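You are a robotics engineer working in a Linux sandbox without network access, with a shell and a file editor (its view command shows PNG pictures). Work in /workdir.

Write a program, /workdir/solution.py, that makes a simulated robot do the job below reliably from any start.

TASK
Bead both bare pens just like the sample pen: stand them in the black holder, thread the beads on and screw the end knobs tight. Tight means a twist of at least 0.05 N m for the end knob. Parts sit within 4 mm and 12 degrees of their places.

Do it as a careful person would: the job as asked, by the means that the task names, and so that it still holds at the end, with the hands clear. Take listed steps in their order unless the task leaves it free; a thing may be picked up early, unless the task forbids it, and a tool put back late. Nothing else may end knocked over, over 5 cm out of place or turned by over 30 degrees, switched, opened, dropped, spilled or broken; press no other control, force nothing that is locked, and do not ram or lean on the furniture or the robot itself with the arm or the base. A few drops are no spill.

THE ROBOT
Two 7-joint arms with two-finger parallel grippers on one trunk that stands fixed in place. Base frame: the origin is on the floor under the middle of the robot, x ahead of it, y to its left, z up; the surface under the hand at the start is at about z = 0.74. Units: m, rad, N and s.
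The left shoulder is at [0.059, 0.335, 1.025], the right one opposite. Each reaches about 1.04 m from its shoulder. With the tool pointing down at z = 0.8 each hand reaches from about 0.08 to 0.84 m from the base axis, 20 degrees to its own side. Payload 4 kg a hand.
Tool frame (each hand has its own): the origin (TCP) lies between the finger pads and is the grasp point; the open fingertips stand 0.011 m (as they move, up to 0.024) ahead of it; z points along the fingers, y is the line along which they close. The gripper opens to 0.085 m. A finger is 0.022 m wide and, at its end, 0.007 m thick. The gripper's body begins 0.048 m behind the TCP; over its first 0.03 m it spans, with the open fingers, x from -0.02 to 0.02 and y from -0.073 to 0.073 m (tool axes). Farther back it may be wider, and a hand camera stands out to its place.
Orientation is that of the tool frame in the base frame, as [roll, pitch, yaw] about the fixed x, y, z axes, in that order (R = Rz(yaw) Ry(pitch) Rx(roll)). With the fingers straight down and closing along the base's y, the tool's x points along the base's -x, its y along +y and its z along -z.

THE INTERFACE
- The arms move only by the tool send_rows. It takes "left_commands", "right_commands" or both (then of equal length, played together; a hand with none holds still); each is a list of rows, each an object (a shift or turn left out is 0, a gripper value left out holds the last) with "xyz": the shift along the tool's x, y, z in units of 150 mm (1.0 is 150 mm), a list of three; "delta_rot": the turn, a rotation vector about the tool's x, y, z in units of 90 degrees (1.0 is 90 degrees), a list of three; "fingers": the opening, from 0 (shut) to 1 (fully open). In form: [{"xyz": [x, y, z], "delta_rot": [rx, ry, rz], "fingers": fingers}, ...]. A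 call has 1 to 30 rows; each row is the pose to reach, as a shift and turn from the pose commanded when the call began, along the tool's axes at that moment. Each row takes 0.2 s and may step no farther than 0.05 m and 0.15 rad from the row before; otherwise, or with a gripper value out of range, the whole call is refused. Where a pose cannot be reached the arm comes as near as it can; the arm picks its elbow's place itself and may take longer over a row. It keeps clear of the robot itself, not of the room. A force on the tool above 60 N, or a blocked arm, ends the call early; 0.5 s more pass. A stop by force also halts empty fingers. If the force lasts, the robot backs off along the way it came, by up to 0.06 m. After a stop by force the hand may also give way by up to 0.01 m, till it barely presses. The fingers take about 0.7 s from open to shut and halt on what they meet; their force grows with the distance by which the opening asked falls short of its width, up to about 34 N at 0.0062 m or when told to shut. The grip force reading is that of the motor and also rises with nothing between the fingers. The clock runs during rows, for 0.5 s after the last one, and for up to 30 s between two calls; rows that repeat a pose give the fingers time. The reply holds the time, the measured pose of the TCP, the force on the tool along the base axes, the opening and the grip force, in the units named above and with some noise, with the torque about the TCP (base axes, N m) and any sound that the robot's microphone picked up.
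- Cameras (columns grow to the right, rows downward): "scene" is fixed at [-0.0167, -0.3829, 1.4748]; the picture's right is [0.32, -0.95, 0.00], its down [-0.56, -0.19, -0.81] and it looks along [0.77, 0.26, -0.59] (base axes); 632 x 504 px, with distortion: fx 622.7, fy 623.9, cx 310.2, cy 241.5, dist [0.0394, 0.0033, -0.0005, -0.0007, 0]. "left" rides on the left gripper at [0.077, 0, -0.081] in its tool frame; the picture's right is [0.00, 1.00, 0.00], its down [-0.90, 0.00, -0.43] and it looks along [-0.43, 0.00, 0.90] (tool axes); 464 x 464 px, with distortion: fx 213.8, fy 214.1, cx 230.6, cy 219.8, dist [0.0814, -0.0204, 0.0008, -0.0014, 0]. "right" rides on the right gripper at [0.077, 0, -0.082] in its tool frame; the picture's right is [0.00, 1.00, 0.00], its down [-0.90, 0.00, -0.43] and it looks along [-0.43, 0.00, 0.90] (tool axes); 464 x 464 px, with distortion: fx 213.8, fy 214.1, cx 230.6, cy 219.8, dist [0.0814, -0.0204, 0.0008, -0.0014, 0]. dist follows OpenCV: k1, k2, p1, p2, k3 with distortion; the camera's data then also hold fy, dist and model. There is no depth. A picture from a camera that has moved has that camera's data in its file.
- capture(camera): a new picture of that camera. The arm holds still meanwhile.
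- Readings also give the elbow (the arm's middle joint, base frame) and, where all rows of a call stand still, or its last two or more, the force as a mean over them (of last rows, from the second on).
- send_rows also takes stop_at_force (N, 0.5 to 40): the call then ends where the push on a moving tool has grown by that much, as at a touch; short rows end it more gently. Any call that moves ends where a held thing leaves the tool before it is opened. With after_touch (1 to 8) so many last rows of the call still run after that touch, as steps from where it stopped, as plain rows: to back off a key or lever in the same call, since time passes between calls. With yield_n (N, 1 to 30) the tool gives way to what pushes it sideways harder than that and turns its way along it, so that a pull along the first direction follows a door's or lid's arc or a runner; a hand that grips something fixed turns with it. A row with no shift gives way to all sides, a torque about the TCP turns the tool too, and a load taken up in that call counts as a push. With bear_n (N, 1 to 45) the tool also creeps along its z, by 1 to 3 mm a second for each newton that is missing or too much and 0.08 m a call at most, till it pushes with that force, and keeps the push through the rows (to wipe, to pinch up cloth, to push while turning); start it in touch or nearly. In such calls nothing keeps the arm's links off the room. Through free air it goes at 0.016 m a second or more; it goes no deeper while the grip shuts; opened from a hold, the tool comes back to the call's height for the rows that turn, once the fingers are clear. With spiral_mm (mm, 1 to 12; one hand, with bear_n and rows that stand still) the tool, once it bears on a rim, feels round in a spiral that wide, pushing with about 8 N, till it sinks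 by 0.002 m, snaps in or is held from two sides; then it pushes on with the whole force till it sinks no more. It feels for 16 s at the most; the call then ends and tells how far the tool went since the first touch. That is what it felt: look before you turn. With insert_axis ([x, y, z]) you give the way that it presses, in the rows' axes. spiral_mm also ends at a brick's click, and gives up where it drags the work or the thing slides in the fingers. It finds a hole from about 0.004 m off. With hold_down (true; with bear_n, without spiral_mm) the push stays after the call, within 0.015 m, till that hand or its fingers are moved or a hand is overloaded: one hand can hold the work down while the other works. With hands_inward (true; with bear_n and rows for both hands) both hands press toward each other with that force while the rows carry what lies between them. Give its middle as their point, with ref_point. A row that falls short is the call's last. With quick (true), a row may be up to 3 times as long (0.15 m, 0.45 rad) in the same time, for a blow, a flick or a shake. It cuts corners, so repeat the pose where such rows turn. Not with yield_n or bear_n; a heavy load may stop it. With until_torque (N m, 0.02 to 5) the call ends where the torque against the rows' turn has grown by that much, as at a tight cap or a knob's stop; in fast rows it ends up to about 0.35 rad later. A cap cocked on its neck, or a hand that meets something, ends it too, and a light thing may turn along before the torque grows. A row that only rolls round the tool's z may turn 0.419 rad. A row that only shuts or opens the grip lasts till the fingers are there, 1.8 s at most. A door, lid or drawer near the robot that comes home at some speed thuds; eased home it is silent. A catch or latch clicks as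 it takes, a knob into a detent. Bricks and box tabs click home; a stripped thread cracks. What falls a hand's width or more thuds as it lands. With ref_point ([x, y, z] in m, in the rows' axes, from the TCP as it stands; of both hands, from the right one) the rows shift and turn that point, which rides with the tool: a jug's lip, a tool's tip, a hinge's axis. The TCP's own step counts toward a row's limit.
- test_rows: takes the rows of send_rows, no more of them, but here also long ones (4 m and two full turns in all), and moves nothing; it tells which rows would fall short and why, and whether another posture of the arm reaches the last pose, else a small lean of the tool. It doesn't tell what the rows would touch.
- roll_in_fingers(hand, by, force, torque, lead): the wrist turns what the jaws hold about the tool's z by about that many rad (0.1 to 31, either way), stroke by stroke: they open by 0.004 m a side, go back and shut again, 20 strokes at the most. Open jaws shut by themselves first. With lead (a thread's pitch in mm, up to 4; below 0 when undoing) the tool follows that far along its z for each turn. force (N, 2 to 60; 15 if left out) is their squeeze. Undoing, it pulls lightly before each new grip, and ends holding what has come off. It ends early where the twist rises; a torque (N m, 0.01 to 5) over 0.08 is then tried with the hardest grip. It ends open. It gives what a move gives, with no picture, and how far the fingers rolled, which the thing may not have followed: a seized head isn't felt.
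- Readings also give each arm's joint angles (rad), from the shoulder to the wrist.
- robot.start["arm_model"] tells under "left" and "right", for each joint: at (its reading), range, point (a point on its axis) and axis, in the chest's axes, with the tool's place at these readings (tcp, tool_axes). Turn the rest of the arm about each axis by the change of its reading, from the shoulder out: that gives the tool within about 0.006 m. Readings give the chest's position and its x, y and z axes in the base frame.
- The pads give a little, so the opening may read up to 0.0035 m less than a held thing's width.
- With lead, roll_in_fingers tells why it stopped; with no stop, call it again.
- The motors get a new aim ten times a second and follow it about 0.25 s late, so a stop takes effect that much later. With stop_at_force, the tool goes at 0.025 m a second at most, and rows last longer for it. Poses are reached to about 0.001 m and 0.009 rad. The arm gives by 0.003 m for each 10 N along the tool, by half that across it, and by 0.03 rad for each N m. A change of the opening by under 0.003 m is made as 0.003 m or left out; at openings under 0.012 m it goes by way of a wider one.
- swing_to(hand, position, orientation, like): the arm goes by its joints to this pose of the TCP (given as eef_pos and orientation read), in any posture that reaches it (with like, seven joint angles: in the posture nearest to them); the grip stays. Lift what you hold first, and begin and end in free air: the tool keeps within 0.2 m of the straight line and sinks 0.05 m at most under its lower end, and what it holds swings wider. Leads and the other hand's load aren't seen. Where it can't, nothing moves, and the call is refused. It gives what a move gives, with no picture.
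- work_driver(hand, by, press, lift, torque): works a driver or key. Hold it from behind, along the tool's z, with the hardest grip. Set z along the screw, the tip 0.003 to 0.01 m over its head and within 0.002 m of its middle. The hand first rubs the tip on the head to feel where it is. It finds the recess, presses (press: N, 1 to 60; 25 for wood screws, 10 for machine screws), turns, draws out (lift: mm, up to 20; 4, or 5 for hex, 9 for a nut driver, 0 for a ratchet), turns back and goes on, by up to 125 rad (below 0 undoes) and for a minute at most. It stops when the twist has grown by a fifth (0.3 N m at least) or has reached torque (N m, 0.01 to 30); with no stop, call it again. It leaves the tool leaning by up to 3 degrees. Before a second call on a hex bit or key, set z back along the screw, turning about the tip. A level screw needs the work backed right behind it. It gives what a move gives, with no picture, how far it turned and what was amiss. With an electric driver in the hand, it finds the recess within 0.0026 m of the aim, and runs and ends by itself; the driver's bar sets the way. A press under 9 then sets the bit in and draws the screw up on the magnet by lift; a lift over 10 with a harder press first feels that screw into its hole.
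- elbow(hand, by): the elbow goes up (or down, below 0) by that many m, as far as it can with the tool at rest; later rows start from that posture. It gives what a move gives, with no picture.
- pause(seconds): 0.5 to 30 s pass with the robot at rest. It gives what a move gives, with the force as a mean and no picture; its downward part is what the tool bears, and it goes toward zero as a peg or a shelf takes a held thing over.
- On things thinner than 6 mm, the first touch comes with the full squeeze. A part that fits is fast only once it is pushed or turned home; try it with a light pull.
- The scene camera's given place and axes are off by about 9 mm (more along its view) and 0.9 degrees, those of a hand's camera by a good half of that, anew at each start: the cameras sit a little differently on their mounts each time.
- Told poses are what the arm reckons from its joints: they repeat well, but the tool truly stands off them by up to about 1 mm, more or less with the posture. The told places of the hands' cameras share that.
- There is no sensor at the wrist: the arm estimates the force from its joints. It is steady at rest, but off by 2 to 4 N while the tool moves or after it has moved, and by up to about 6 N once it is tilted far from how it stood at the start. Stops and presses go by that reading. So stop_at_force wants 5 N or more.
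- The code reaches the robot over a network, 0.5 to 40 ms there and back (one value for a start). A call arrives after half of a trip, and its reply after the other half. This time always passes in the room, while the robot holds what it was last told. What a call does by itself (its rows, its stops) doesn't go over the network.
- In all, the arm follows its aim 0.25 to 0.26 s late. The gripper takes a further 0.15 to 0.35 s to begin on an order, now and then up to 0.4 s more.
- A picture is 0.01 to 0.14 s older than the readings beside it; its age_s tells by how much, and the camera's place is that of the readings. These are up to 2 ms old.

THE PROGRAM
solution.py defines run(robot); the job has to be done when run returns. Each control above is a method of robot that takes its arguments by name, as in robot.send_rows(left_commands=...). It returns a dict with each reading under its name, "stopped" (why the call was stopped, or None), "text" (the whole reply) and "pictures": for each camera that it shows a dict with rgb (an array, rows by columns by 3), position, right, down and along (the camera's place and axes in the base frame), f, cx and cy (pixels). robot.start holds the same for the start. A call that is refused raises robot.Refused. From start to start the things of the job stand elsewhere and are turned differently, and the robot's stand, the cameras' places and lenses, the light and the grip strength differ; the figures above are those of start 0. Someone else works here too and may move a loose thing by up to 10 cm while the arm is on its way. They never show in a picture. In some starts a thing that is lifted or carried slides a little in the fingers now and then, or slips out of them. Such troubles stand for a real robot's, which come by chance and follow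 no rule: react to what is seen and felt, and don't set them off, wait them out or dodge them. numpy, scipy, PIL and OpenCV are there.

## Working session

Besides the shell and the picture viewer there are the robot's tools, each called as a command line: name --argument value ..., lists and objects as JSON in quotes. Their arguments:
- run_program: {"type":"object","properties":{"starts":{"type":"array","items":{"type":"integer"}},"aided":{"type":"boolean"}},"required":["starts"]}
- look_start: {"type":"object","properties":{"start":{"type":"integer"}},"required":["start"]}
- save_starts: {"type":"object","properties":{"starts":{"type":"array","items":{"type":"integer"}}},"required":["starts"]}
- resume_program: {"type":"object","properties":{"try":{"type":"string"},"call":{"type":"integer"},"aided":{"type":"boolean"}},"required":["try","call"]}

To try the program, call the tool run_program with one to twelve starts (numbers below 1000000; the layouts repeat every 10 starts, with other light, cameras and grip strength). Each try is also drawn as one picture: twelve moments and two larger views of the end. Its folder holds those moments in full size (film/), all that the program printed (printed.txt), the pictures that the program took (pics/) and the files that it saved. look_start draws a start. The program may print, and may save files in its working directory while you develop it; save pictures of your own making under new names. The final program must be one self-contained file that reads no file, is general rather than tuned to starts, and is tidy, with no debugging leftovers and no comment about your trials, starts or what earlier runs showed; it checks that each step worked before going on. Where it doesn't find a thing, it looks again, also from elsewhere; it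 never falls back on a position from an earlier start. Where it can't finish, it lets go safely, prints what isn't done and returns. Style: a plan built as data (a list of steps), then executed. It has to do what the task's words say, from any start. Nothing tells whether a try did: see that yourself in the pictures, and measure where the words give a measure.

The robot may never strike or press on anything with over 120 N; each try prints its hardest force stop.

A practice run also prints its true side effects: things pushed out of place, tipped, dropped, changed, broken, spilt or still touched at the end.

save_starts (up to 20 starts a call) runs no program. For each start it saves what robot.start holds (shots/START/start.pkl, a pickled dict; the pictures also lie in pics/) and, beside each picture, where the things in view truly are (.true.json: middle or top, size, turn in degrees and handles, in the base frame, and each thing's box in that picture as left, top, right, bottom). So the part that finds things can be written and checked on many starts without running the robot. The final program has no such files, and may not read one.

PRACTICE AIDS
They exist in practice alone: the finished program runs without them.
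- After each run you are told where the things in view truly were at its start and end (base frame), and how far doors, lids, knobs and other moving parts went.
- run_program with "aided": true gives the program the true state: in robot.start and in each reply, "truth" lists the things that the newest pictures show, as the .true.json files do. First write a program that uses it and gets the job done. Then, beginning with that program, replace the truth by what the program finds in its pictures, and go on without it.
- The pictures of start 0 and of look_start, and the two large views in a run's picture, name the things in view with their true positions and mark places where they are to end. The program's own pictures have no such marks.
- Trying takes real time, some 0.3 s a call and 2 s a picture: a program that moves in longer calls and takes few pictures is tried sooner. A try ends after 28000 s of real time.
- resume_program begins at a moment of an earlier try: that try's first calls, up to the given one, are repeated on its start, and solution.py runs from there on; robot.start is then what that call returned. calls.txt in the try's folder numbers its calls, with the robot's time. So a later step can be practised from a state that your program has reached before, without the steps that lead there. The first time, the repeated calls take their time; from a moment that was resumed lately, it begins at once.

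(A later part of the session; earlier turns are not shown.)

```bash
cd /workdir && cat src/a_model.py src/b_view.py
```

```text
"""Beads two bare pens like the sample pen.

The job is a list of steps (see make_plan). Every step finds what it needs in the hand cameras,
acts, checks the result and tries again where the check fails. Lengths are in metres, angles in
degrees unless a name says otherwise.
"""
import itertools
from dataclasses import dataclass, field
from functools import lru_cache

import cv2
import numpy as np
from scipy import ndimage, optimize
from scipy.spatial.transform import Rotation

MM = 0.001
UP = np.array([0.0, 0.0, 1.0])

# ---------------------------------------------------------------- shapes of the equipment
# Heights are in the base frame; outlines (x0, x1, y0, y1) are in the frame of the work board.

TABLE_Z, BOARD_Z, PLATE_Z, PEG_Z, PIN_Z = 0.740, 0.748, 0.753, 0.757, 0.763
BOARD = (-0.135, 0.135, -0.260, 0.260)
PEG_PLATES = [(-0.113, 0.037, 0.112, 0.246), (-0.113, 0.037, -0.246, -0.112)]
REST_PLATE = (-0.112, -0.022, -0.048, 0.082)
SAMPLE_PLATE = (0.070, 0.127, 0.122, 0.220)
DARK_PLATES = PEG_PLATES + [REST_PLATE, SAMPLE_PLATE]
SIGN, SIGN_Z = (0.076, 0.088, 0.133, 0.209), 0.792
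SAMPLE_STAND = (0.070, 0.125, 0.128, 0.214)
CRADLES = [(x - 0.011, x + 0.011, y - 0.004, y + 0.004) for x in (-0.094, -0.039) for y in (0.004, 0.053)]
CRADLE_Z = 0.774
PEGS = [(x, s * y) for s in (1, -1) for x in (-0.095, -0.038, 0.019) for y in (0.130, 0.179, 0.228)]
PEG_RADIUS = 6 * MM
WALL_ROOM = 0.54  # How far to the left of the board's middle the arms keep clear of the wall and its door handle.
SAMPLE = (0.105, 0.171)
SAMPLE_COLLAR_Z = 0.832

HOLDER_HALF, HOLDER_PLATE = (0.065, 0.035), 6 * MM
SOCKET_OFFSET, SOCKET_RADIUS, SOCKET_BORE, SOCKET_HEIGHT, SOCKET_DEPTH = 0.040, 0.0125, 0.0066, 0.044, 0.038

# Distances along a pen from its writing tip.
PEN_CONE, PEN_BARREL, PEN_COLLAR, PEN_LENGTH = 0.012, 0.075, 0.078, 0.150
PEN_RADIUS, ROD_RADIUS, HOLE_RADIUS = 6 * MM, 1.5 * MM, 2.25 * MM


@dataclass(frozen=True)
class Kind:
    name: str
    radius: float
    height: float


BEADS = [Kind(name, 8.9 * MM, 16 * MM) for name in ("purple bead", "teal bead", "pearl bead")]
SPACERS = [Kind(name, 7.4 * MM, 8 * MM) for name in ("gold spacer", "silver spacer")]
PURPLE, TEAL, PEARL = BEADS
GOLD, SILVER = SPACERS
KNOB = Kind("end knob", 7.9 * MM, 16 * MM)
OTHER = Kind("other thing", 9 * MM, 16 * MM)


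class Trouble(Exception):
    """Something did not work out; the step in hand may be tried again."""


class OutOfReach(Trouble):
    """An arm does not get to a pose."""


# ---------------------------------------------------------------- geometry

def unit(v):
    v = np.asarray(v, float)
    return v / np.maximum(np.linalg.norm(v, axis=-1, keepdims=True), 1e-12)


def length(v):
    return np.linalg.norm(v, axis=-1)


def turn(axis, degrees):
    c, s = np.cos(np.radians(degrees)), np.sin(np.radians(degrees))
    i, j = {"x": (1, 2), "y": (2, 0), "z": (0, 1)}[axis]
    matrix = np.eye(3)
    matrix[i, i], matrix[i, j], matrix[j, i], matrix[j, j] = c, -s, s, c
    return matrix


def heading(degrees):
    a = np.radians(degrees)
    return np.stack([np.cos(a), np.sin(a), np.zeros_like(a)], -1)


def slanting(azimuth, elevation):
    return np.cos(np.radians(elevation)) * heading(azimuth) + np.sin(np.radians(elevation)) * UP


def bearing(v):
    return float(np.degrees(np.arctan2(v[1], v[0])))


def wrapped(degrees):
    return (degrees + 180) % 360 - 180


def attitude(azimuth, tilt):
    """Tool axes with the camera on the side of the azimuth and the fingers tilted toward it."""
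    return turn("z", azimuth) @ turn("y", -tilt) @ np.diag([1.0, -1.0, -1.0])


def rotvec(matrix):
    return Rotation.from_matrix(matrix).as_rotvec()


def rotation(vector):
    return Rotation.from_rotvec(vector).as_matrix()


def at_height(point, z):
    return np.array([point[0], point[1], z])


def across(direction):
    """Two unit vectors at right angles to each direction."""
    u = unit(np.cross(direction, [0.6, 0.8, 0.001]))
    return u, np.cross(unit(direction), u)


def square_grid(reach, step):
    ticks = np.arange(-round(reach / step), round(reach / step) + 1) * step
    return np.array([(x, y, 0.0) for x in ticks for y in ticks])


def climb(score, start, reach, step, rounds=3):
    """The point near start, at its height, with the best score; searched from coarse to fine."""
    best, value = np.array(start, float), 0.0
    for _ in range(rounds):
        points = best + square_grid(reach, step)
        values = score(points)
        best, value = points[np.argmax(values)], float(np.max(values))
        reach, step = step, step / 3
    return best, value


@dataclass
class Frame:
    """An upright frame that stands somewhere on the floor plan."""
    origin: np.ndarray
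    yaw: float

    def to_base(self, points):
        return np.asarray(points, float) @ turn("z", self.yaw).T + at_height(self.origin, 0)

    def to_local(self, points):
        return (np.asarray(points, float) - at_height(self.origin, 0)) @ turn("z", self.yaw)

    def prism(self, outline, top):
        x0, x1, y0, y1 = outline
        x, y, _ = self.to_base([(x0 + x1) / 2, (y0 + y1) / 2, 0])
        return (x, y, (x1 - x0) / 2, (y1 - y0) / 2, 0.0, np.radians(self.yaw), top)


def post(centre, radius, top):
    return (centre[0], centre[1], 0.0, 0.0, radius, 0.0, top)


def inside(points, outline, margin=0.0):
    x0, x1, y0, y1 = outline
    x, y = points[..., 0], points[..., 1]
    return (x > x0 - margin) & (x < x1 + margin) & (y > y0 - margin) & (y < y1 + margin)


def gaps(points, prisms):
    """Sideways and upward distance from each point (rows) to each upright prism (columns)."""
    x, y, half_x, half_y, radius, yaw, top = np.asarray(prisms).T
    dx, dy = points[:, :1] - x, points[:, 1:2] - y
    u = np.abs(dx * np.cos(yaw) + dy * np.sin(yaw)) - half_x
    v = np.abs(dy * np.cos(yaw) - dx * np.sin(yaw)) - half_y
    sideways = np.hypot(np.maximum(u, 0), np.maximum(v, 0)) + np.minimum(np.maximum(u, v), 0) - radius
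    return sideways, points[:, 2:] - top


def clearance(points, prisms):
    sideways, upward = gaps(points, prisms)
    outside = np.hypot(np.maximum(sideways, 0), np.maximum(upward, 0))
    return float(np.min(outside + np.minimum(np.maximum(sideways, upward), 0), initial=np.inf))


# ---------------------------------------------------------------- the hand and the arm

CAMERA = np.array([0.077, 0.0, -0.081])
FULL_OPENING = 0.085
PAD_HALF = 0.011
# The edges of a fully open fingertip that its camera sees against the room (tool axes, mm).
FINGER_OUTLINE = [((8.5, 44.8, 11), (8.5, 47.8, 11)), ((6, 42.8, 11.3), (-6, 42.8, 11.3)),
                  ((-11.2, 42.8, 6), (-11.2, 42.8, -14)), ((10.6, 49.4, 7), (10.6, 49.4, 1))]
SHOULDER = np.array([0.06, 0.335, 1.025])
UPPER_ARM, FOREARM, HAND = 0.4208, 0.3143, 0.3095
JOINT_LIMITS = np.degrees([3.054, 2.199, 3.054, 2.53, 3.054, 2.042, 3.054])


def fingertip(width):
    """How far the fingertips stand ahead of the TCP at this opening."""
    return float(np.interp(width, [0, 0.02, 0.035, 0.06, 0.085], [0.024, 0.0238, 0.023, 0.0187, 0.011]))


@lru_cache(maxsize=64)
def hand_solids(width):
    """The hand as convex solids, each given by two rectangles (half x, y0, y1, z) in tool axes."""
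    half, tip = width / 2, fingertip(width)
    elbow_y, elbow_z = 0.061 + 0.14 * width, -0.070 - 0.25 * width
    finger = [((PAD_HALF, half, half + 0.0075, tip), (PAD_HALF, half, half + 0.0085, tip - 0.041)),
              ((0.014, half, half + 0.027, tip - 0.043), (0.015, half, half + 0.031, tip - 0.058)),
              ((0.017, half, half + 0.031, tip - 0.058), (0.019, 0.010, elbow_y, elbow_z))]
    solids = [[(sx * x, side * y, z) for x, y0, y1, z in solid for sx in (-1, 1) for y in (y0, y1)]
              for side in (-1, 1) for solid in finger]
    blocks = [(-0.020, 0.020, 0.035, -0.048, -0.100), (-0.036, 0.036, 0.036, -0.100, -0.310),
              (-0.052, -0.028, 0.016, -0.085, -0.120), (0.038, 0.094, 0.013, -0.087, -0.120),
              (0.035, 0.078, 0.046, -0.140, -0.162)]
    solids += [[(x, y, z) for z in (z0, z1) for x in (x0, x1) for y in (-y1, y1)] for x0, x1, y1, z0, z1 in blocks]
    return np.array(solids)


@lru_cache(maxsize=None)
def hand_points(width):
    """Points on the hand's skin in tool axes: close ones on the pads, sparse ones on the rest."""
    clouds = []
    for index, corners in enumerate(hand_solids(width)):
        corners = corners.reshape(2, 2, 2, 3)
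        step = 0.004 if index in (0, 3) else 0.012
        spans = [length(corners[1, 1, 1] - c) for c in (corners[0, 1, 1], corners[1, 0, 1], corners[1, 1, 0])]
        ticks = [np.linspace(0, 1, int(span / step) + 2) for span in spans]
        weights = [np.stack([1 - t, t], 1) for t in ticks]
        cloud = np.einsum("ia,jb,kc,abcd->ijkd", *weights, corners)
        skin = np.ones(cloud.shape[:3], bool)
        skin[1:-1, 1:-1, 1:-1] = False
        clouds.append(cloud[skin])
    return np.vstack([clouds[0], clouds[3]]), np.vstack([c for i, c in enumerate(clouds) if i not in (0, 3)])


def linkage(joints, side):
    """Elbow, pose of the TCP and Jacobian for joint angles in degrees; side is 1 for the left arm, -1 for the right."""
    frame, place, axes, points = np.eye(3), SHOULDER * [1, side, 1], [], []
    signs, links = (-side, 1, side, 1, side, 1, side), (0, 0, UPPER_ARM, 0, FOREARM, 0, HAND)
    for angle, name, sign, link in zip(joints, "zyzyzyz", signs, links):
        axes.append(sign * frame[:, "xyz".index(name)])
        points.append(place)
        frame = frame @ turn(name, sign * angle)
        place = place + link * frame[:, 2]
    return points[3], (place, frame @ turn("z", 180)), np.hstack([np.cross(axes, place - np.array(points)), axes]).T


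def swivel_axes(shoulder, wrist):
    """Unit vectors along the line from shoulder to wrist and, across it, upward and outward."""
    along = unit(wrist - shoulder)
    above = unit(UP - along * along[2])
    return along, above, np.sign(shoulder[1]) * np.cross(above, along)


def joint_strain(joints, swivel):
    """A cost of a posture that is over 1 near a limit; the swivel is the elbow's, outward from the top in rad."""
    return (0.5 * (swivel - 0.2) ** 2 + (joints[4] / 150) ** 2 + (joints[6] / 330) ** 2 + (max(36 - joints[3], 0) / 21) ** 2
            + np.sum((np.maximum(np.abs(joints) - JOINT_LIMITS + 17, 0) / 13) ** 2))


def follow(joints, poses, side):
    """The elbow's y and the strain at each pose after the first, as the arm takes the least joint motion."""
    shoulder, track = SHOULDER * [1, side, 1], []
    _, (position, axes), jacobian = linkage(joints, side)
    shift, swing = position - poses[0][0], poses[0][1].T @ axes
    for pose in poses[1:]:
        before = joints
        for share in (0.5, 1):
            error = share * np.r_[pose[0] + shift - position, rotvec(pose[1] @ swing @ axes.T)]
            joints = joints + np.degrees(jacobian.T @ np.linalg.solve(jacobian @ jacobian.T + 1e-4 * np.eye(6), error))
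            elbow, (position, axes), jacobian = linkage(joints, side)
        _, above, outward = swivel_axes(shoulder, position - HAND * axes[:, 2])
        swivel = np.arctan2((elbow - shoulder) @ outward, (elbow - shoulder) @ above)
        track.append((elbow[1], joint_strain(joints, swivel) + (np.abs(joints - before).max() / 25) ** 2))
    return np.array(track).T


def posture(position, axes, side, elbow_limit):
    """The strain and joint angles of the easiest posture for a tool pose, with the elbow's y under a limit."""
    shoulder, wrist = SHOULDER * [1, side, 1], position - HAND * axes[:, 2]
    reach, (along, above, outward) = length(wrist - shoulder), swivel_axes(shoulder, wrist)
    best = (np.inf, None)
    if not 0.27 < reach < UPPER_ARM + FOREARM - 0.008:
        return best
    foot = (UPPER_ARM ** 2 - FOREARM ** 2 + reach ** 2) / (2 * reach)
    for swivel in np.radians([0, -20, 15, 30, 50]):
        offset = np.sqrt(UPPER_ARM ** 2 - foot ** 2) * (np.cos(swivel) * above + np.sin(swivel) * outward)
        upper = unit(foot * along + offset)
        if shoulder[1] + UPPER_ARM * upper[1] > elbow_limit:
            break
        q1, q2 = bearing(upper), np.degrees(np.arccos(upper[2]))
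        frame = turn("z", q1) @ turn("y", q2)
        lower = unit(wrist - shoulder - UPPER_ARM * upper) @ frame
        q3, q4 = bearing(lower), np.degrees(np.arccos(np.clip(lower[2], -1, 1)))
        rest = (frame @ turn("z", q3) @ turn("y", q4)).T @ axes @ turn("z", 180)
        for sign in (1, -1):
            q5, q7 = bearing(sign * rest[:, 2]), bearing(sign * rest[2] * [-1, 1, 1])
            q6 = sign * np.degrees(np.arccos(np.clip(rest[2, 2], -1, 1)))
            q = np.array([-side * q1, q2, side * q3, q4, side * q5, q6, side * q7])
            strain = joint_strain(q, swivel)
            if strain < best[0]:
                best = (strain, q)
    return best

# ---------------------------------------------------------------- pictures

class View:
    """A picture from a hand camera, with its lens and its place corrected by mount."""

    def __init__(self, picture, pose, width, mount, white):
        self.rgb = picture["rgb"].astype(np.float32)
        self.grey = np.log(self.rgb.mean(2) + 12)
        self.pose, self.width = pose, width
        self.focal = np.array([picture["f"], picture.get("fy", picture["f"])])
        self.middle = np.array([picture["cx"], picture["cy"]])
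        self.lens = picture.get("dist", np.zeros(5))
        u, _, vt = np.linalg.svd(np.array([picture["right"], picture["down"], picture["along"]]).T)
        self.told = np.array(picture["position"], float), u @ vt
        self.remount(mount)
        self.free = self.free_pixels()
        self.tensor = self.edge_tensor()
        self.white, self.light = white, np.percentile(self.grey[self.free > 0], 85)

    def remount(self, mount):
        position, axes = self.told
        self.position, self.axes = position + axes @ mount[:3], axes @ rotation(mount[3:])

    def free_pixels(self):
        """1 where the picture shows the room, 0 where it shows this hand."""
        free = np.ones(self.grey.shape, np.uint8)
        blend = np.linspace(0, 1, 6)[:, None, None]
        for solid in hand_solids(self.width)[:7]:
            points = (blend * solid[:4] + (1 - blend) * solid[4:]) @ self.pose[1].T + self.pose[0]
            hull = cv2.convexHull(np.clip(self.pixel(points.reshape(-1, 3)), -2000, 2000).astype(np.int32))
            cv2.fillConvexPoly(free, hull, 0)
        free[[0, -1]] = free[:, [0, -1]] = 0
        return cv2.erode(free, np.ones((9, 9), np.uint8)).astype(np.float32)

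    def edge_tensor(self):
        r, g, b = cv2.split(np.log(cv2.GaussianBlur(self.rgb, (0, 0), 0.6) + 12))
        channels = cv2.merge([(r + g + b) / 3, 1.6 * (r - g), 0.8 * (r + g - 2 * b)])
        dx = cv2.Sobel(channels, cv2.CV_32F, 1, 0, scale=1 / 8)
        dy = cv2.Sobel(channels, cv2.CV_32F, 0, 1, scale=1 / 8)
        return cv2.merge([(dx * dx).sum(2), (dx * dy).sum(2), (dy * dy).sum(2)])

    def pixel(self, points):
        local = (np.asarray(points, float) - self.position) @ self.axes
        depth = np.maximum(local[..., 2], 0.01)
        x, y = local[..., 0] / depth, local[..., 1] / depth
        k1, k2, p1, p2, k3 = self.lens
        r2 = np.minimum(x * x + y * y, 3.0)
        gain = 1 + r2 * (k1 + r2 * (k2 + r2 * k3))
        bent = [x * gain + 2 * p1 * x * y + p2 * (r2 + 2 * x * x), y * gain + p1 * (r2 + 2 * y * y) + 2 * p2 * x * y]
        return np.stack(bent, -1) * self.focal + self.middle

    @staticmethod
    def read(image, pixels):
        flat = np.clip(pixels.reshape(-1, 2), -9, 9999).astype(np.float32)
        padded = np.resize(flat, (len(flat) // 1024 + 1, 1024, 2))
        values = cv2.remap(image, padded, None, cv2.INTER_LINEAR, borderMode=cv2.BORDER_CONSTANT)
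        return values.reshape((-1,) + image.shape[2:])[:len(flat)].reshape(pixels.shape[:-1] + image.shape[2:])

    def colour(self, points):
        return self.read(self.rgb, self.pixel(points))

    def lightness(self, points):
        return self.read(self.grey, self.pixel(points))

    def tint(self, points):
        r, g, b = np.moveaxis(np.log(self.colour(points) + 12), -1, 0)
        return np.stack([r - g, b - g], -1) - self.white

    def darkness(self, points):
        """From 0 to 1: how much darker than the light parts of the picture."""
        return np.clip((self.light - self.lightness(points) - 0.45) / 0.35, 0, 1)

    def roughness(self, points):
        tensor = self.read(self.tensor, self.pixel(points))
        return np.sqrt(tensor[..., 0] + tensor[..., 2])

    def sees(self, points):
        return self.read(self.free, self.pixel(points)) > 0.99

    def edge(self, points, tangents, faint=0.04):
        """From 0 to 1: how clearly an edge runs through each point along its tangent."""
        pixels = self.pixel(points)
        tx, ty = np.moveaxis(unit(self.pixel(points + 0.2 * MM * tangents) - pixels), -1, 0)
        xx, xy, yy = np.moveaxis(self.read(self.tensor, pixels), -1, 0)
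        along = np.sqrt(np.maximum(xx * tx * tx + 2 * xy * tx * ty + yy * ty * ty, 0))
        normal = np.sqrt(np.maximum(xx + yy - along * along, 0))
        return np.maximum(normal - 1.5 * along, 0) / (normal + faint)

    def ring(self, centres, radius, normal=None, count=24):
        """Points and tangents of circles; without a normal, the outlines of balls."""
        centres = np.asarray(centres, float)[..., None, :]
        u, v = across(centres - self.position if normal is None else normal)
        c, s, _ = heading(np.arange(count) * 360 / count).T[..., None]
        return centres + radius * (c * u + s * v), c * v - s * u


# ---------------------------------------------------------------- finding the board, calibrating

def find_board(views):
    """The board's frame from the pattern of its dark plates, and how well that pattern fits."""
    cell = 4 * MM
    cells = np.stack(np.meshgrid(np.arange(0.35, 1.1, cell), np.arange(-0.6, 0.6, cell), [PLATE_Z], indexing="ij"), -1)[:, :, 0]
    seen = np.array([view.sees(cells) for view in views])
    shades = np.array([view.lightness(cells) for view in views])
    shades -= np.array([np.median(s[m]) for s, m in zip(shades, seen)])[:, None, None]
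    plan = ((shades * seen).sum(0) / np.maximum(seen.sum(0), 1)).astype(np.float32)
    ticks = np.arange(-72, 73) * cell
    window = np.stack(np.meshgrid(ticks[20:-20], ticks, [0.0], indexing="ij"), -1)[:, :, 0]
    best = (-1.0, None)
    for yaw in np.arange(-30, 31, 1.5):
        local = window @ turn("z", yaw)
        pattern = np.where(np.any([inside(local, p) for p in DARK_PLATES], 0), -1.0, -0.25 * inside(local, BOARD))
        mask = inside(local, BOARD, 0.02).astype(np.float32)
        fit = np.nan_to_num(cv2.matchTemplate(plan, pattern.astype(np.float32), cv2.TM_CCOEFF_NORMED, mask=mask), posinf=0)
        i, j = np.unravel_index(np.argmax(fit), fit.shape)
        if fit[i, j] > best[0]:
            best = (float(fit[i, j]), Frame(cells[i + window.shape[0] // 2, j + window.shape[1] // 2], yaw))
    return best[1], best[0]


def peg_tops(board):
    return board.to_base([(x, y, PEG_Z) for x, y in PEGS])


def fit_peg(view, centre):
    """The middle of a bare peg's pale top near centre, or None."""
    spokes = heading(np.arange(32) * 360 / 32)
    radii = PEG_RADIUS + np.linspace(-2.5, 2.5, 21) * MM
    design = np.c_[spokes[:, :2], np.ones(32)]
    for _ in range(3):
        profile = view.colour(centre + spokes[:, None] * radii[:, None]).mean(-1)
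        fall = np.maximum(-np.diff(profile), 0) ** 2 + 1e-9
        found = (fall * (radii[1:] + radii[:-1]) / 2).sum(1) / fall.sum(1)
        weights = np.ones(32)
        for _ in range(4):
            circle = np.linalg.lstsq(design * weights[:, None], found * weights, rcond=None)[0]
            misfit = found - design @ circle
            weights = 1 / np.hypot(1, misfit / (0.3 * MM))
        centre = centre + [circle[0], circle[1], 0]
    contrast = np.median(profile[:, 4] / (profile[:, -2] + 1))
    if np.std(misfit) < 0.4 * MM and abs(circle[2] - PEG_RADIUS) < 0.6 * MM and contrast > 1.6:
        return centre
    return None


def sight_pegs(view, board, reach):
    """(index, pixel) of the bare pegs in a view; they may lie up to reach from where board puts them."""
    sightings, pegs = [], peg_tops(board)
    steep = unit(view.position - pegs)[:, 2] > 0.7
    for plate in (np.arange(9), np.arange(9, 18)):
        plate = [i for i in plate if steep[i] and view.sees(view.ring(pegs[i], 0.012, UP)[0]).all()]
        if len(plate) < 3:
            continue

        def contrast(centres):
            pale, dark = (view.lightness(view.ring(centres, r, UP, 8)[0]) for r in (4 * MM, 9 * MM))
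            return (pale - dark).mean(-1)

        shift, _ = climb(lambda shifts: contrast(shifts[:, None] + pegs[plate]).mean(1), np.zeros(3), reach, 1.5 * MM, rounds=2)
        found = [(i, fit_peg(view, climb(contrast, pegs[i] + shift, reach / 4, MM, rounds=1)[0])) for i in plate]
        sightings += [(i, view.pixel(centre)) for i, centre in found if centre is not None]
    return sightings


def sight_fingers(views):
    """(point, pixel) of both fully open fingertips, the point being as in the first view."""
    lightest = np.percentile([view.rgb.mean(2) for view in views], 75, axis=0).astype(np.float32)
    view, sightings = views[0], []
    position, axes = view.pose
    for side in (-1, 1):
        outline = np.array([np.linspace(a, b, 6) for a, b in FINGER_OUTLINE]) * [1, side, 1] * MM @ axes.T + position
        pixels = view.pixel(outline)
        normals = unit(pixels[:, -1:] - pixels[:, :1])[..., ::-1] * [1, -1]
        normals *= np.sign(np.sum((pixels[:, :1] - pixels.mean((0, 1))) * normals, -1, keepdims=True))

        def contrast(shifts):
            moved = pixels + shifts[:, None, None, :2]
            return (View.read(lightest, moved + normals) - View.read(lightest, moved - normals)).mean((1, 2))

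        shift, _ = climb(contrast, np.zeros(3), 30, 1)
        middle = outline.mean((0, 1))
        sightings.append((middle, view.pixel(middle) + shift[:2]))
    return sightings


def calibrate(views, board):
    """Fits the board's frame and each camera's mount to the pegs and the fingertips.

    views holds a list for each hand, taken with the fingers fully open.
    """
    mounts = np.zeros((len(views), 6))
    for reach in (18 * MM, 12 * MM, 3 * MM):
        pegs_seen = [[sight_pegs(view, board, reach) for view in group] for group in views]
        fingers_seen = [sight_fingers(group) for group in views]

        def misfit(x):
            pegs = peg_tops(Frame(x[:2] * MM, x[2])) + x[3] * MM * UP
            errors = [x[3:4] / 2]
            for group, seen, fingers, mount in zip(views, pegs_seen, fingers_seen, x[4:].reshape(-1, 6) * MM):
                for view, sightings in zip(group, seen):
                    view.remount(mount)
                    if sightings:
                        indices, pixels = zip(*sightings)
                        errors.append(0.5 * (view.pixel(pegs[list(indices)]) - pixels).ravel())
                errors += [4 * (group[0].pixel(point) - pixel) for point, pixel in fingers]
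            return np.concatenate(errors)

        start = np.r_[board.origin[:2] / MM, board.yaw, 0, mounts.ravel() / MM]
        fit = optimize.least_squares(misfit, start, loss="soft_l1", f_scale=0.4)
        error = np.median(np.abs(misfit(fit.x)))
        board, mounts = Frame(np.r_[fit.x[:2] * MM, 0], fit.x[2]), fit.x[4:].reshape(-1, 6) * MM
    if error > 0.6 or min(sum(map(len, group)) for group in pegs_seen) < 12:
        raise Trouble("the cameras cannot be calibrated on the pegs")
    return board, mounts


def white_balance(views, board):
    """The tint of the grey board and plates in one camera."""
    local, cells = floor_plan(board, 0.01)
    points = cells[inside(local, BOARD, -0.01)] + BOARD_Z * UP
    return np.median(np.vstack([view.tint(points[view.sees(points)]) for view in views]), 0)
```

```bash
cd /workdir && cat src/c_find.py
```

```text
# ---------------------------------------------------------------- finding things

# Tints are (log red / green, log blue / green) after the white balance.
TINTS = {PURPLE: (0.53, 0.77), TEAL: (-0.92, 0.04), PEARL: (0.0, -0.04), GOLD: (0.17, -0.68), SILVER: (-0.02, 0.0)}
BARREL_TINT = (0.28, 0.13)
SIGHT_RANGE = 0.33


@dataclass
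class Part:
    kind: Kind
    centre: np.ndarray
    score: float
    axis: np.ndarray = None

    @property
    def floor(self):
        return min(self.centre[2] - self.kind.height / 2, PLATE_Z)

    def width(self, axes):
        """How far apart it holds the fingers of a tool with these axes: a lying knob is widest over its foot."""
        endways = 0 if self.axis is None or self.kind is not KNOB else abs(self.axis @ axes[:, 1])
        return 2 * self.kind.radius + 2.5 * MM * endways


@dataclass
class PenPose:
    tip: np.ndarray
    axis: np.ndarray

    def point(self, distance):
        return self.tip + np.asarray(distance)[..., None] * self.axis


def floor_plan(board, cell):
    """A grid over the work area: its cells in the board's frame and in the base frame."""
    local = np.stack(np.meshgrid(np.arange(-0.26, 0.36, cell), np.arange(-0.72, 0.56, cell), [0.0], indexing="ij"), -1)[:, :, 0]
    return local, board.to_base(local)


def ground(board, point):
    local = board.to_local(point)
    if any(inside(local, plate) for plate in DARK_PLATES):
        return PLATE_Z
    return BOARD_Z if inside(local, BOARD) else TABLE_Z


def consensus(views, points, measure, doubt=0.5):
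    """Mean of measure(view, points) over the views that see each point; few views count for less."""
    total, count = 0.0, np.zeros(len(points))
    for view in views:
        seen = view.sees(points) & (length(points - view.position) < SIGHT_RANGE)
        if seen.any():
            values = measure(view, points[seen])
            spread = np.zeros((len(points),) + values.shape[1:])
            spread[seen] = values
            total, count = total + spread, count + seen
    if not count.any():
        return count
    return (total.T / (count + doubt)).T


def roundness(views, centres, radius, normal=None, count=24):
    """How well an outline of this radius shows all the way round each centre."""
    edges = consensus(views, centres, lambda view, c: view.edge(*view.ring(c, radius, normal, count)))
    return np.sort(edges, 1)[:, :count * 5 // 8].mean(1) if edges.ndim == 2 else edges


def peak_in_space(score, start, reach, heights):
    """The best point near start among several heights."""
    found = [climb(score, at_height(start, z), reach, reach / 2, rounds=2) for z in heights]
    return max(found, key=lambda f: f[1])


def face(view, centre, radius):
    """Points over the side of a round thing that faces the camera."""
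    return np.vstack([view.ring(centre, share * radius, count=16)[0] for share in (0.25, 0.5, 0.72)])


def tint_of(views, centre, radius):
    tints = [np.median(view.tint(face(view, centre, radius)), 0) for view in views if view.sees(centre)]
    return np.median(tints, 0) if tints else np.full(2, np.inf)


def yellowness(views, centre):
    """How yellow a thing is where that shows best: a gold spacer's flat face mirrors the room without colour."""
    return -np.percentile([np.percentile(view.tint(face(view, centre, KNOB.radius))[:, 1], 25) for view in views], 25)


def sparkle(views, centre):
    """How busy a thing's face is: next to nothing for a pearl."""
    levels = [np.percentile(view.roughness(face(view, centre, PEARL.radius)), 30) for view in views if view.sees(centre)]
    return float(np.median(levels))


def flatness(views, spot):
    """From 0 to 1: how alike the floor round a spot looks from the nearest views, as print does."""
    nearest = sorted(views, key=lambda view: length(view.position - spot))[:5]
    patches = [view.lightness(spot + square_grid(12 * MM, 0.5 * MM)).reshape(49, 49) for view in nearest]
    patches = [patch - cv2.GaussianBlur(patch, (0, 0), 4) for patch in patches]
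    return np.median([cv2.matchTemplate(a[5:-5, 5:-5], b[8:-8, 8:-8], cv2.TM_CCOEFF_NORMED).max()
                      for a, b in itertools.combinations(patches, 2)] or 0)


def find_round_things(views, board):
    """(centre, roundness) of everything of about a bead's size, the roundest first."""
    local, cells = floor_plan(board, 2 * MM)
    on_plate = [np.any([inside(local, plate, margin) for plate in DARK_PLATES], 0) for margin in (0, 4 * MM)]
    levels = [(TABLE_Z, ~inside(local, BOARD)), (BOARD_Z, inside(local, BOARD, 6 * MM) & ~on_plate[0]), (PLATE_Z, on_plate[1])]
    scores = np.zeros((len(levels),) + local.shape[:2])
    for score, (z, region) in zip(scores, levels):
        score[region] = roundness(views, cells[region] + (z + 8 * MM) * UP, 8.2 * MM, count=16)
    best = scores.max(0)
    things = []
    for i, j in np.argwhere((best == ndimage.maximum_filter(best, 7)) & (best > 0.05)):
        heights = levels[np.argmax(scores[:, i, j])][0] + np.array([4, 8, 12]) * MM
        points = (cells[i, j] + square_grid(2 * MM, MM)[:, None] + heights[:, None] * UP).reshape(-1, 3)
        values = np.maximum(roundness(views, points, KNOB.radius), roundness(views, points, PEARL.radius))
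        things.append((points[np.argmax(values)], float(values.max())))
    return sorted(things, key=lambda thing: -thing[1])


def bare_pegs(views, board):
    """The pegs that show their own pale top in most views."""
    sightings = [index for view in views for index, _ in sight_pegs(view, board, 3 * MM)]
    return [peg for index, peg in enumerate(peg_tops(board)) if sightings.count(index) >= 2]


def find_sockets(views, board):
    """The middles of the two socket mouths, or None: first the dark plate, then the rims."""
    cell = 3 * MM
    local, cells = floor_plan(board, cell)
    points = (cells + (BOARD_Z + HOLDER_PLATE) * UP).reshape(-1, 3)
    dark = consensus(views, points, lambda view, p: view.darkness(p), 0.1).reshape(local.shape[:2])
    dark[np.any([inside(local, plate, 4 * MM) for plate in DARK_PLATES], 0) | (local[..., 0] < BOARD[0] - 0.04)] = 0
    window = square_grid(30 * cell, cell).reshape(61, 61, 3)
    outline = (-HOLDER_HALF[0], HOLDER_HALF[0], -HOLDER_HALF[1], HOLDER_HALF[1])
    best = (0.45, None, None)
    for yaw in range(0, 180, 3):
        plate, rim = (inside(window @ turn("z", yaw), outline, margin) for margin in (0, 0.012))
        fit = cv2.filter2D(dark, -1, plate / plate.sum() - 0.7 * (rim & ~plate) / (rim & ~plate).sum())
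        if fit.max() > best[0]:
            best = (fit.max(), cells.reshape(-1, 3)[np.argmax(fit)], board.yaw + yaw)
    if best[1] is None:
        return None
    heights = BOARD_Z + SOCKET_HEIGHT + np.arange(-10, 9, 2) * MM
    mouths = [[peak_in_space(lambda c: socket_fit(views, c), best[1] + side * SOCKET_OFFSET * heading(best[2]), 8 * MM, [z])
               for z in heights] for side in (-1, 1)]
    pairs = [(a, b) for a, b in itertools.product(*mouths)
             if min(a[1], b[1]) > 0.08 and abs(length(a[0] - b[0]) - 2 * SOCKET_OFFSET) < 2.5 * MM]
    return np.array([mouth for mouth, _ in max(pairs, key=lambda pair: pair[0][1] + pair[1][1])]) if pairs else None


def socket_fit(views, mouths):
    def rims(view, centres):
        return (view.edge(*view.ring(centres, SOCKET_RADIUS, UP)) + view.edge(*view.ring(centres, SOCKET_BORE, UP))).mean(1) / 2
    return consensus(views, mouths, rims)


def shaft_edges(view, points, axis, radius):
    """How clearly both sides of a round shaft show at points on its axis."""
    side = radius * unit(np.cross(axis, points - view.position))
    return (view.edge(points + side, axis) + view.edge(points - side, axis)) / 2


def pinkness(view, points):
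    return np.exp(-(length(view.tint(points) - BARREL_TINT) / 0.17) ** 4) * (1 - view.darkness(points))


def pen_fit(views, pen):
    barrel = pen.point(np.linspace(PEN_CONE + 2 * MM, PEN_BARREL - 2 * MM, 20))
    ends = pen.point(np.r_[PEN_CONE + np.array([1, 3, -1, -3]) * MM, PEN_BARREL + np.array([-1, -3, 1, 3]) * MM])
    rod = pen.point(np.linspace(PEN_COLLAR + 5 * MM, PEN_LENGTH - 5 * MM, 12))
    return (consensus(views, barrel, lambda v, p: shaft_edges(v, p, pen.axis, PEN_RADIUS)).mean()
            + consensus(views, barrel, pinkness).mean() / 2
            + consensus(views, ends, pinkness) @ np.tile([1, 1, -1, -1], 2) / 8
            + consensus(views, rod, lambda v, p: shaft_edges(v, p, pen.axis, ROD_RADIUS)).mean())


def held_pen_fit(view, pen):
    """How well the rod, its end, the collar and the barrel's end show where a pen in the fingers would have them."""
    rod = pen.point(np.linspace(PEN_COLLAR + 6 * MM, PEN_LENGTH - 6 * MM, 16))
    end = pen.point(PEN_LENGTH + np.array([-11, -8, -6, -4, -3, -1, 0, 2, 4, 7]) * MM)
    near = unit(np.cross(pen.axis, np.cross(view.position - pen.tip, pen.axis)))
    red = view.tint(pen.point(PEN_CONE + np.array([9, 6, 3, -3, -6, -9]) * MM) + PEN_RADIUS * near)[:, 0]
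    return (shaft_edges(view, rod, pen.axis, ROD_RADIUS).mean()
            + shaft_edges(view, end, pen.axis, ROD_RADIUS) @ np.repeat([1, -1], 5) / 5
            + view.edge(*view.ring(pen.point(PEN_COLLAR), PEN_RADIUS, pen.axis)).mean()
            + np.clip(red / BARREL_TINT[0], 0, 1) @ np.repeat([1, -1], 3) / 4)


def refit_pen(fit, pen, sideways, starts):
    """The pen near this one with the best fit, and that fit.

    Each start holds a shift along the pen, a shift and a turn sideways and, where those are free
    too, a shift and a turn the third way, in mm and degrees.
    """
    middle, third = pen.point(0.05), np.cross(pen.axis, sideways)

    def moved(x):
        x = np.r_[x, 0, 0]
        axis = unit(pen.axis + np.radians(x[2]) * sideways + np.radians(x[4]) * third)
        return PenPose(middle + (x[0] * pen.axis + x[1] * sideways + x[3] * third) * MM - 0.05 * axis, axis)

    def refined(x):
        for spread in (3, 1):
            x = optimize.minimize(lambda x: -fit(moved(x)), x, method="Nelder-Mead", options={
                "initial_simplex": x + spread * np.eye(len(x) + 1, len(x)), "xatol": 0.1, "fatol": 1e-3}).x
        return moved(x)

    best = max(map(refined, sorted(map(np.array, starts), key=lambda x: -fit(moved(x)))[:6]), key=fit)
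    return best, fit(best)


def refit_lying_pen(views, pen, in_height=True):
    return refit_pen(lambda p: pen_fit(views, p), pen, unit(np.cross(UP, pen.axis)), [np.zeros(5 if in_height else 3)])


def refit_held_pen(view, pen):
    starts = itertools.product(range(-12, 7, 2), (-1.2, 0, 1.2), [0], range(-4, 5, 2), range(-15, 16, 3))
    return refit_pen(lambda p: held_pen_fit(view, p), pen, view.pose[1][:, 1], starts)


def find_lying_pens(views, board):
    cell = 2 * MM
    _, cells = floor_plan(board, cell)
    window = square_grid(22 * cell, cell).reshape(45, 45, 3)
    half = (PEN_BARREL - PEN_CONE) / 2
    best, guess = np.zeros(cells.shape[:2]), np.zeros(cells.shape[:2] + (2,))
    for z in (TABLE_Z + PEN_RADIUS, BOARD_Z + PEN_RADIUS, PIN_Z, CRADLE_Z - 2 * MM):
        pink = consensus(views, (cells + z * UP).reshape(-1, 3), pinkness).reshape(best.shape)
        for yaw in range(0, 180, 5):
            bar = inside(window @ turn("z", yaw), (-half, half, -4.5 * MM, 4.5 * MM))
            fit = cv2.filter2D(pink, -1, bar / bar.sum())
            guess[fit > best], best = (z, yaw), np.maximum(best, fit)
    pens = []
    for i, j in np.argwhere((best == ndimage.maximum_filter(best, 11)) & (best > 0.35)):
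        middle, yaw = at_height(cells[i, j], guess[i, j, 0]), board.yaw + guess[i, j, 1]
        ways = [PenPose(middle - (PEN_CONE + half) * axis, axis) for axis in (heading(yaw), -heading(yaw))]
        nearest = sorted((view for view in views if view.sees(middle)), key=lambda view: length(view.position - middle))[:4]
        pen, fit = max((refit_lying_pen(nearest, way) for way in ways), key=lambda f: f[1])
        if fit > 0.7 and all(length(pen.point(0.045) - other.point(0.045)) > 0.011 for other in pens):
            pens.append(pen)
    return pens


def off_colour(view, kind, centres):
    """How far the flank of an upright part on a pen is from the tint of its kind, for each centre."""
    around = kind.radius * heading(bearing(view.position - centres[0]) + np.linspace(-35, 35, 7))
    flank = (around[:, None] + np.array([[-1], [0], [1]]) * kind.height / 6 * UP).reshape(-1, 3)
    return length(np.median(view.tint(centres[:, None] + flank), 1) - TINTS.get(kind, TINTS[SILVER]))


def read_order(views, collar):
    """The beads and spacers of an upright pen from its collar up: the order whose colours fit best."""
    def misfit(view, order):
        aside = heading(bearing(view.position - collar) + 90)
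        collars = collar + np.array([a * aside + b * UP for a, b, _ in square_grid(4.5 * MM, 1.5 * MM)])
        middles = np.cumsum([kind.height for kind in order]) - [kind.height / 2 for kind in order]
        return min(sum(off_colour(view, kind, collars + middle * (UP + lean * aside)) for kind, middle in zip(order, middles)).min()
                   for lean in (-0.04, 0, 0.04))

    orders = [[a, s, b, t, c] for a, b, c in itertools.permutations(BEADS) for s, t in itertools.permutations(SPACERS)]
    misfits = [np.mean([misfit(view, order) for view in views]) for order in orders]
    best, second = np.sort(misfits)[:2]
    note("order", float(best), float(second))
    if not best < 0.7 * second:
        raise Trouble("the beads on the pen cannot be told apart")
    return orders[np.argmin(misfits)]


def circles(view, centres, radii):
    """How clearly level circles of these radii show round each centre."""
    return np.mean([view.edge(*view.ring(centres, radius, UP), faint=0.02).mean(1) for radius in radii], 0)


def outline_fit(view, kind, centres):
    return view.edge(*view.ring(centres, kind.radius, count=32)).mean(1)


def spokes(view, centres):
    """How clearly the facets of a knob's top run outward from each centre."""
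    rings = [view.ring(centres + np.sqrt(KNOB.radius ** 2 - r ** 2) * UP, r, UP, 48) for r in np.array([2.5, 4, 5.5]) * MM]
    return np.mean([view.edge(points, np.cross(tangents, UP)).mean(1) for points, tangents in rings], 0)


def finger_midline(view):
    """How far along the tool's y the middle between the two pads shows from where it should."""
    ticks = np.arange(-30, 31) * 0.1 * MM
    outward, along = view.width / 2 + np.arange(36)[:, None] * 0.25 * MM, np.linspace(0, 0.018, 7)
    profiles = []
    for side in (1, -1):
        points = np.stack(np.broadcast_arrays(PAD_HALF, ticks[:, None, None] + side * outward, along), -1)
        profile = view.lightness(points @ view.pose[1].T + view.pose[0]).mean(2)
        profiles.append(unit(profile - profile.mean(1, keepdims=True)))
    return ticks[np.argmax((profiles[0] * profiles[1]).sum(1))]


def upright_fit(view, kind, centres):
    """How well an upright part shows at each centre to a camera that stands over it."""
    if kind is KNOB:
        return outline_fit(view, kind, centres) + spokes(view, centres)
    half = kind.height / 2 * UP
    return (outline_fit(view, kind, centres) + circles(view, centres - half, [HOLE_RADIUS]) / 2
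            + circles(view, centres + half, HOLE_RADIUS + np.linspace(0, 2.1, 4) * MM))


def hole_contrast(view, mouths, axes):
    """How much darker a hole's mouth is than the rim round it."""
    axes = axes[..., None, :]
    inner = view.lightness(view.ring(mouths, 1.1 * MM, axes, 6)[0]).mean(-1)
    rim = view.lightness(view.ring(mouths, 3.9 * MM, axes, 12)[0])
    return np.percentile(rim, 35, axis=-1) - inner


def directions(step, lowest=-90):
    """Unit vectors about step degrees apart, from straight up to this elevation."""
    rings = [(e, np.arange(0, 360, step / max(np.cos(np.radians(e)), step / 360))) for e in np.arange(90, lowest - 1, -step)]
    return np.vstack([slanting(azimuths, e) for e, azimuths in rings])


def hole_axis(views, kind, centres, lowest=0, step=4):
    """The way a bead's or spacer's hole runs, and how clearly it shows; centres has one for each view."""
    axes = directions(step, lowest)
    total, weight = np.zeros(len(axes)), np.zeros(len(axes))
    for view, centre in zip(views, centres):
        facing = axes @ unit(view.position - centre)
        share = np.clip((np.abs(facing) - 0.3) / 0.3, 0, 1)
        total += share * hole_contrast(view, centre + np.sign(facing)[:, None] * axes * (kind.height / 2 - 0.4 * MM), axes)
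        weight += share
    fit = total / (weight + 0.5)
    return axes[np.argmax(fit)], float(fit.max())


def rod_fit(views, tips, socket, free):
    """How well a rod with this much of it bare shows below each of these tips."""
    axes = unit(tips - socket + SOCKET_DEPTH / 2 * UP)[:, None]
    points = tips[:, None] - axes * np.linspace(1.5 * MM, min(0.65 * free, 0.03), 12)[:, None]
    return np.mean([shaft_edges(view, points, axes, ROD_RADIUS).mean(1) for view in views], 0)


def pattern_likeness(before, after, centre):
    """From 0 to 1: how alike the pattern of a rhinestone bead is in two views from one place."""
    pixel = tuple(map(float, after.pixel(centre)))
    size = 2 * round(5.5 * MM * after.focal[0] / length(centre - after.position)) + 1
    area, patch = (cv2.getRectSubPix(view.grey - cv2.GaussianBlur(view.grey, (0, 0), 3), (size + slack,) * 2, pixel)
                   for view, slack in ((before, 10), (after, 0)))
    return float(cv2.matchTemplate(area, patch, cv2.TM_CCOEFF_NORMED).max())


def facet_fit(view, centre, axes):
    """How well the edges on a knob's ball run along and round each of these axes."""
    normals = directions(5)
    normals = normals[normals @ unit(view.position - centre) > 0.5]
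    points = centre + 7.6 * MM * normals
    slopes = sum(way * (view.lightness(points + 0.3 * MM * way) - view.lightness(points - 0.3 * MM * way))[:, None]
                 for way in across(normals))
    strength = length(slopes) ** 2 / (length(slopes) ** 2 + 0.06 ** 2)
    angles = np.arctan2(axes @ slopes.T, axes @ np.cross(normals, slopes).T)
    return np.cos(4 * angles) @ strength / (strength.sum() + 10)


def foot_fit(view, centre, axis):
    """How clearly a knob's foot stands out from its ball, if its top points along axis."""
    points, tangents = view.ring(centre - np.array([[7.5], [8.2], [8.9]]) * MM * axis, 5.8 * MM, axis)
    outside = length(np.cross(points - centre, unit(centre - view.position))) > 8.6 * MM
    return (view.edge(points, tangents) * outside).mean(1).max()


def part_axis(views, part):
    """The way a part's hole runs; for a knob, the way from its foot to its top."""
    if part.kind is not KNOB:
        centres = [climb(lambda c: roundness([view], c, part.kind.radius), part.centre, 3 * MM, 0.75 * MM)[0] for view in views]
        return hole_axis(views, part.kind, centres)[0]
    axes = directions(4, 0)
    axis = axes[np.argmax(sum(facet_fit(view, part.centre, axes) for view in views))]
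    if axis[2] > 0.8:
        return UP
    return max((axis, -axis), key=lambda way: sum(foot_fit(view, part.centre, way) for view in views))


class Sighting:
    """What some views show of one round thing."""

    def __init__(self, views, board, centre, score):
        self.views, self.centre, self.score = views, centre, score
        self.tint, self.sparkle = tint_of(views, centre, KNOB.radius), sparkle(views, centre)
        self.yellowness = yellowness(views, centre)
        self.darkness = np.median([view.darkness(face(view, centre, KNOB.radius)).mean() for view in views])
        on_peg = length((peg_tops(board) - centre)[:, :2]).min() < 3.5 * MM
        self.floors = {PEG_Z} if on_peg else {ground(board, centre + offset) for offset in square_grid(7 * MM, 7 * MM)}
        self.fits = {kind: self.place(kind)[1] for kind in (PEARL, KNOB, SILVER)}

    def place(self, kind):
        """The middle that it has as a part of this kind, on the floor that fits best, and that fit."""
        heights = [floor + kind.height / 2 for floor in self.floors]
        return peak_in_space(lambda c: roundness(self.views, c, max(kind.radius, KNOB.radius)), self.centre, 2 * MM, heights)

    def likeness(self, kind):
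        if kind is GOLD:
            return self.score * (self.yellowness > 0.5 and -0.15 < self.tint[0] < 0.35 and self.score > 0.15)
        if kind not in self.fits:
            return self.score * (length(self.tint - TINTS[kind]) < 0.3) * (self.score > 0.15)
        if length(self.tint - TINTS[SILVER]) > 0.14 or self.darkness > 0.45 or self.yellowness > 0.35:
            return 0
        fit = self.fits[kind] * (self.fits[kind] / max(self.fits.values())) ** 3
        if kind is SILVER:
            return fit * (fit > 0.2) * min(self.sparkle / 0.07, 1)
        if kind is PEARL:
            return fit * np.clip(-self.tint[1] / 0.04, 0.3, 1) * (1 - self.darkness) ** 4
        return fit * min(self.sparkle / 0.04, 1) * (1 - self.darkness) * np.exp(-(length(self.tint - TINTS[SILVER]) / 0.09) ** 2)


def sort_parts(views, board, wanted, false_alarms, sockets, pens):
    """The loose parts: as many of each kind as are wanted, the likeliest first, and whatever else is in the way."""
    bare = bare_pegs(views, board)
    taken = [post(peg, 3.5 * MM, 1) for peg in bare] + [post(socket, 0.02, 1) for socket in (() if sockets is None else sockets)]
    taken += [Frame(pen.tip, bearing(pen.axis)).prism((0, PEN_LENGTH, -7 * MM, 7 * MM), 1) for pen in pens]
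    taken += [board.prism(SAMPLE_STAND, 1)] + [board.prism(cradle, 1) for cradle in CRADLES]
    things = []
    for centre, score in find_round_things(views, board):
        near = [view for view in views if view.sees(centre) and length(view.position - centre) < SIGHT_RANGE]
        if near and clearance(centre[None], taken) > 0 and (score > 0.2 or flatness(near, at_height(centre, ground(board, centre))) < 0.6):
            things.append(Sighting(near, board, centre, score))
    parts = []
    for kind, count in wanted.items():
        hopeful = [thing for thing in things if thing.likeness(kind) > 0.03
                   and not any(kind is other and length((thing.centre - spot)[:2]) < 6 * MM for other, spot in false_alarms)]
        for thing in sorted(hopeful, key=lambda thing: -thing.likeness(kind))[:count]:
            things.remove(thing)
            parts.append(Part(kind, thing.place(kind)[0], thing.likeness(kind)))
    parts += [Part(OTHER, thing.centre, thing.score) for thing in things if thing.score > 0.22]
    known = bare + [part.centre for part in parts]
    return parts + [Part(OTHER, peg + 8 * MM * UP, 0) for peg in peg_tops(board)
                    if all(length((peg - other)[:2]) > 5 * MM for other in known)]


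def is_there(view, board, kind, centre):
    """Whether a close view bears out that a part of this kind lies at centre."""
    if any(length((peg - centre)[:2]) < 7 * MM and fit_peg(view, peg) is not None for peg in peg_tops(board)):
        return False
    if kind is not GOLD and length(tint_of([view], centre, kind.radius) - TINTS.get(kind, TINTS[SILVER])) > 0.35:
        return False
    return outline_fit(view, kind, centre[None])[0] > 0.24


def sits_on_pen(views, kind, centre):
    """Whether a part of this kind shows round a pen's rod at about this place."""
    heights = centre[2] + np.array([-1.5, 0, 1.5]) * MM
    centre, fit = peak_in_space(lambda c: roundness(views, c, max(kind.radius, KNOB.radius)), centre, 3 * MM, heights)
    off = min(off_colour(view, kind, centre[None])[0] for view in views)
    note("sits", kind.name, fit, float(off))
    return fit > 0.115 and off < 0.5
```

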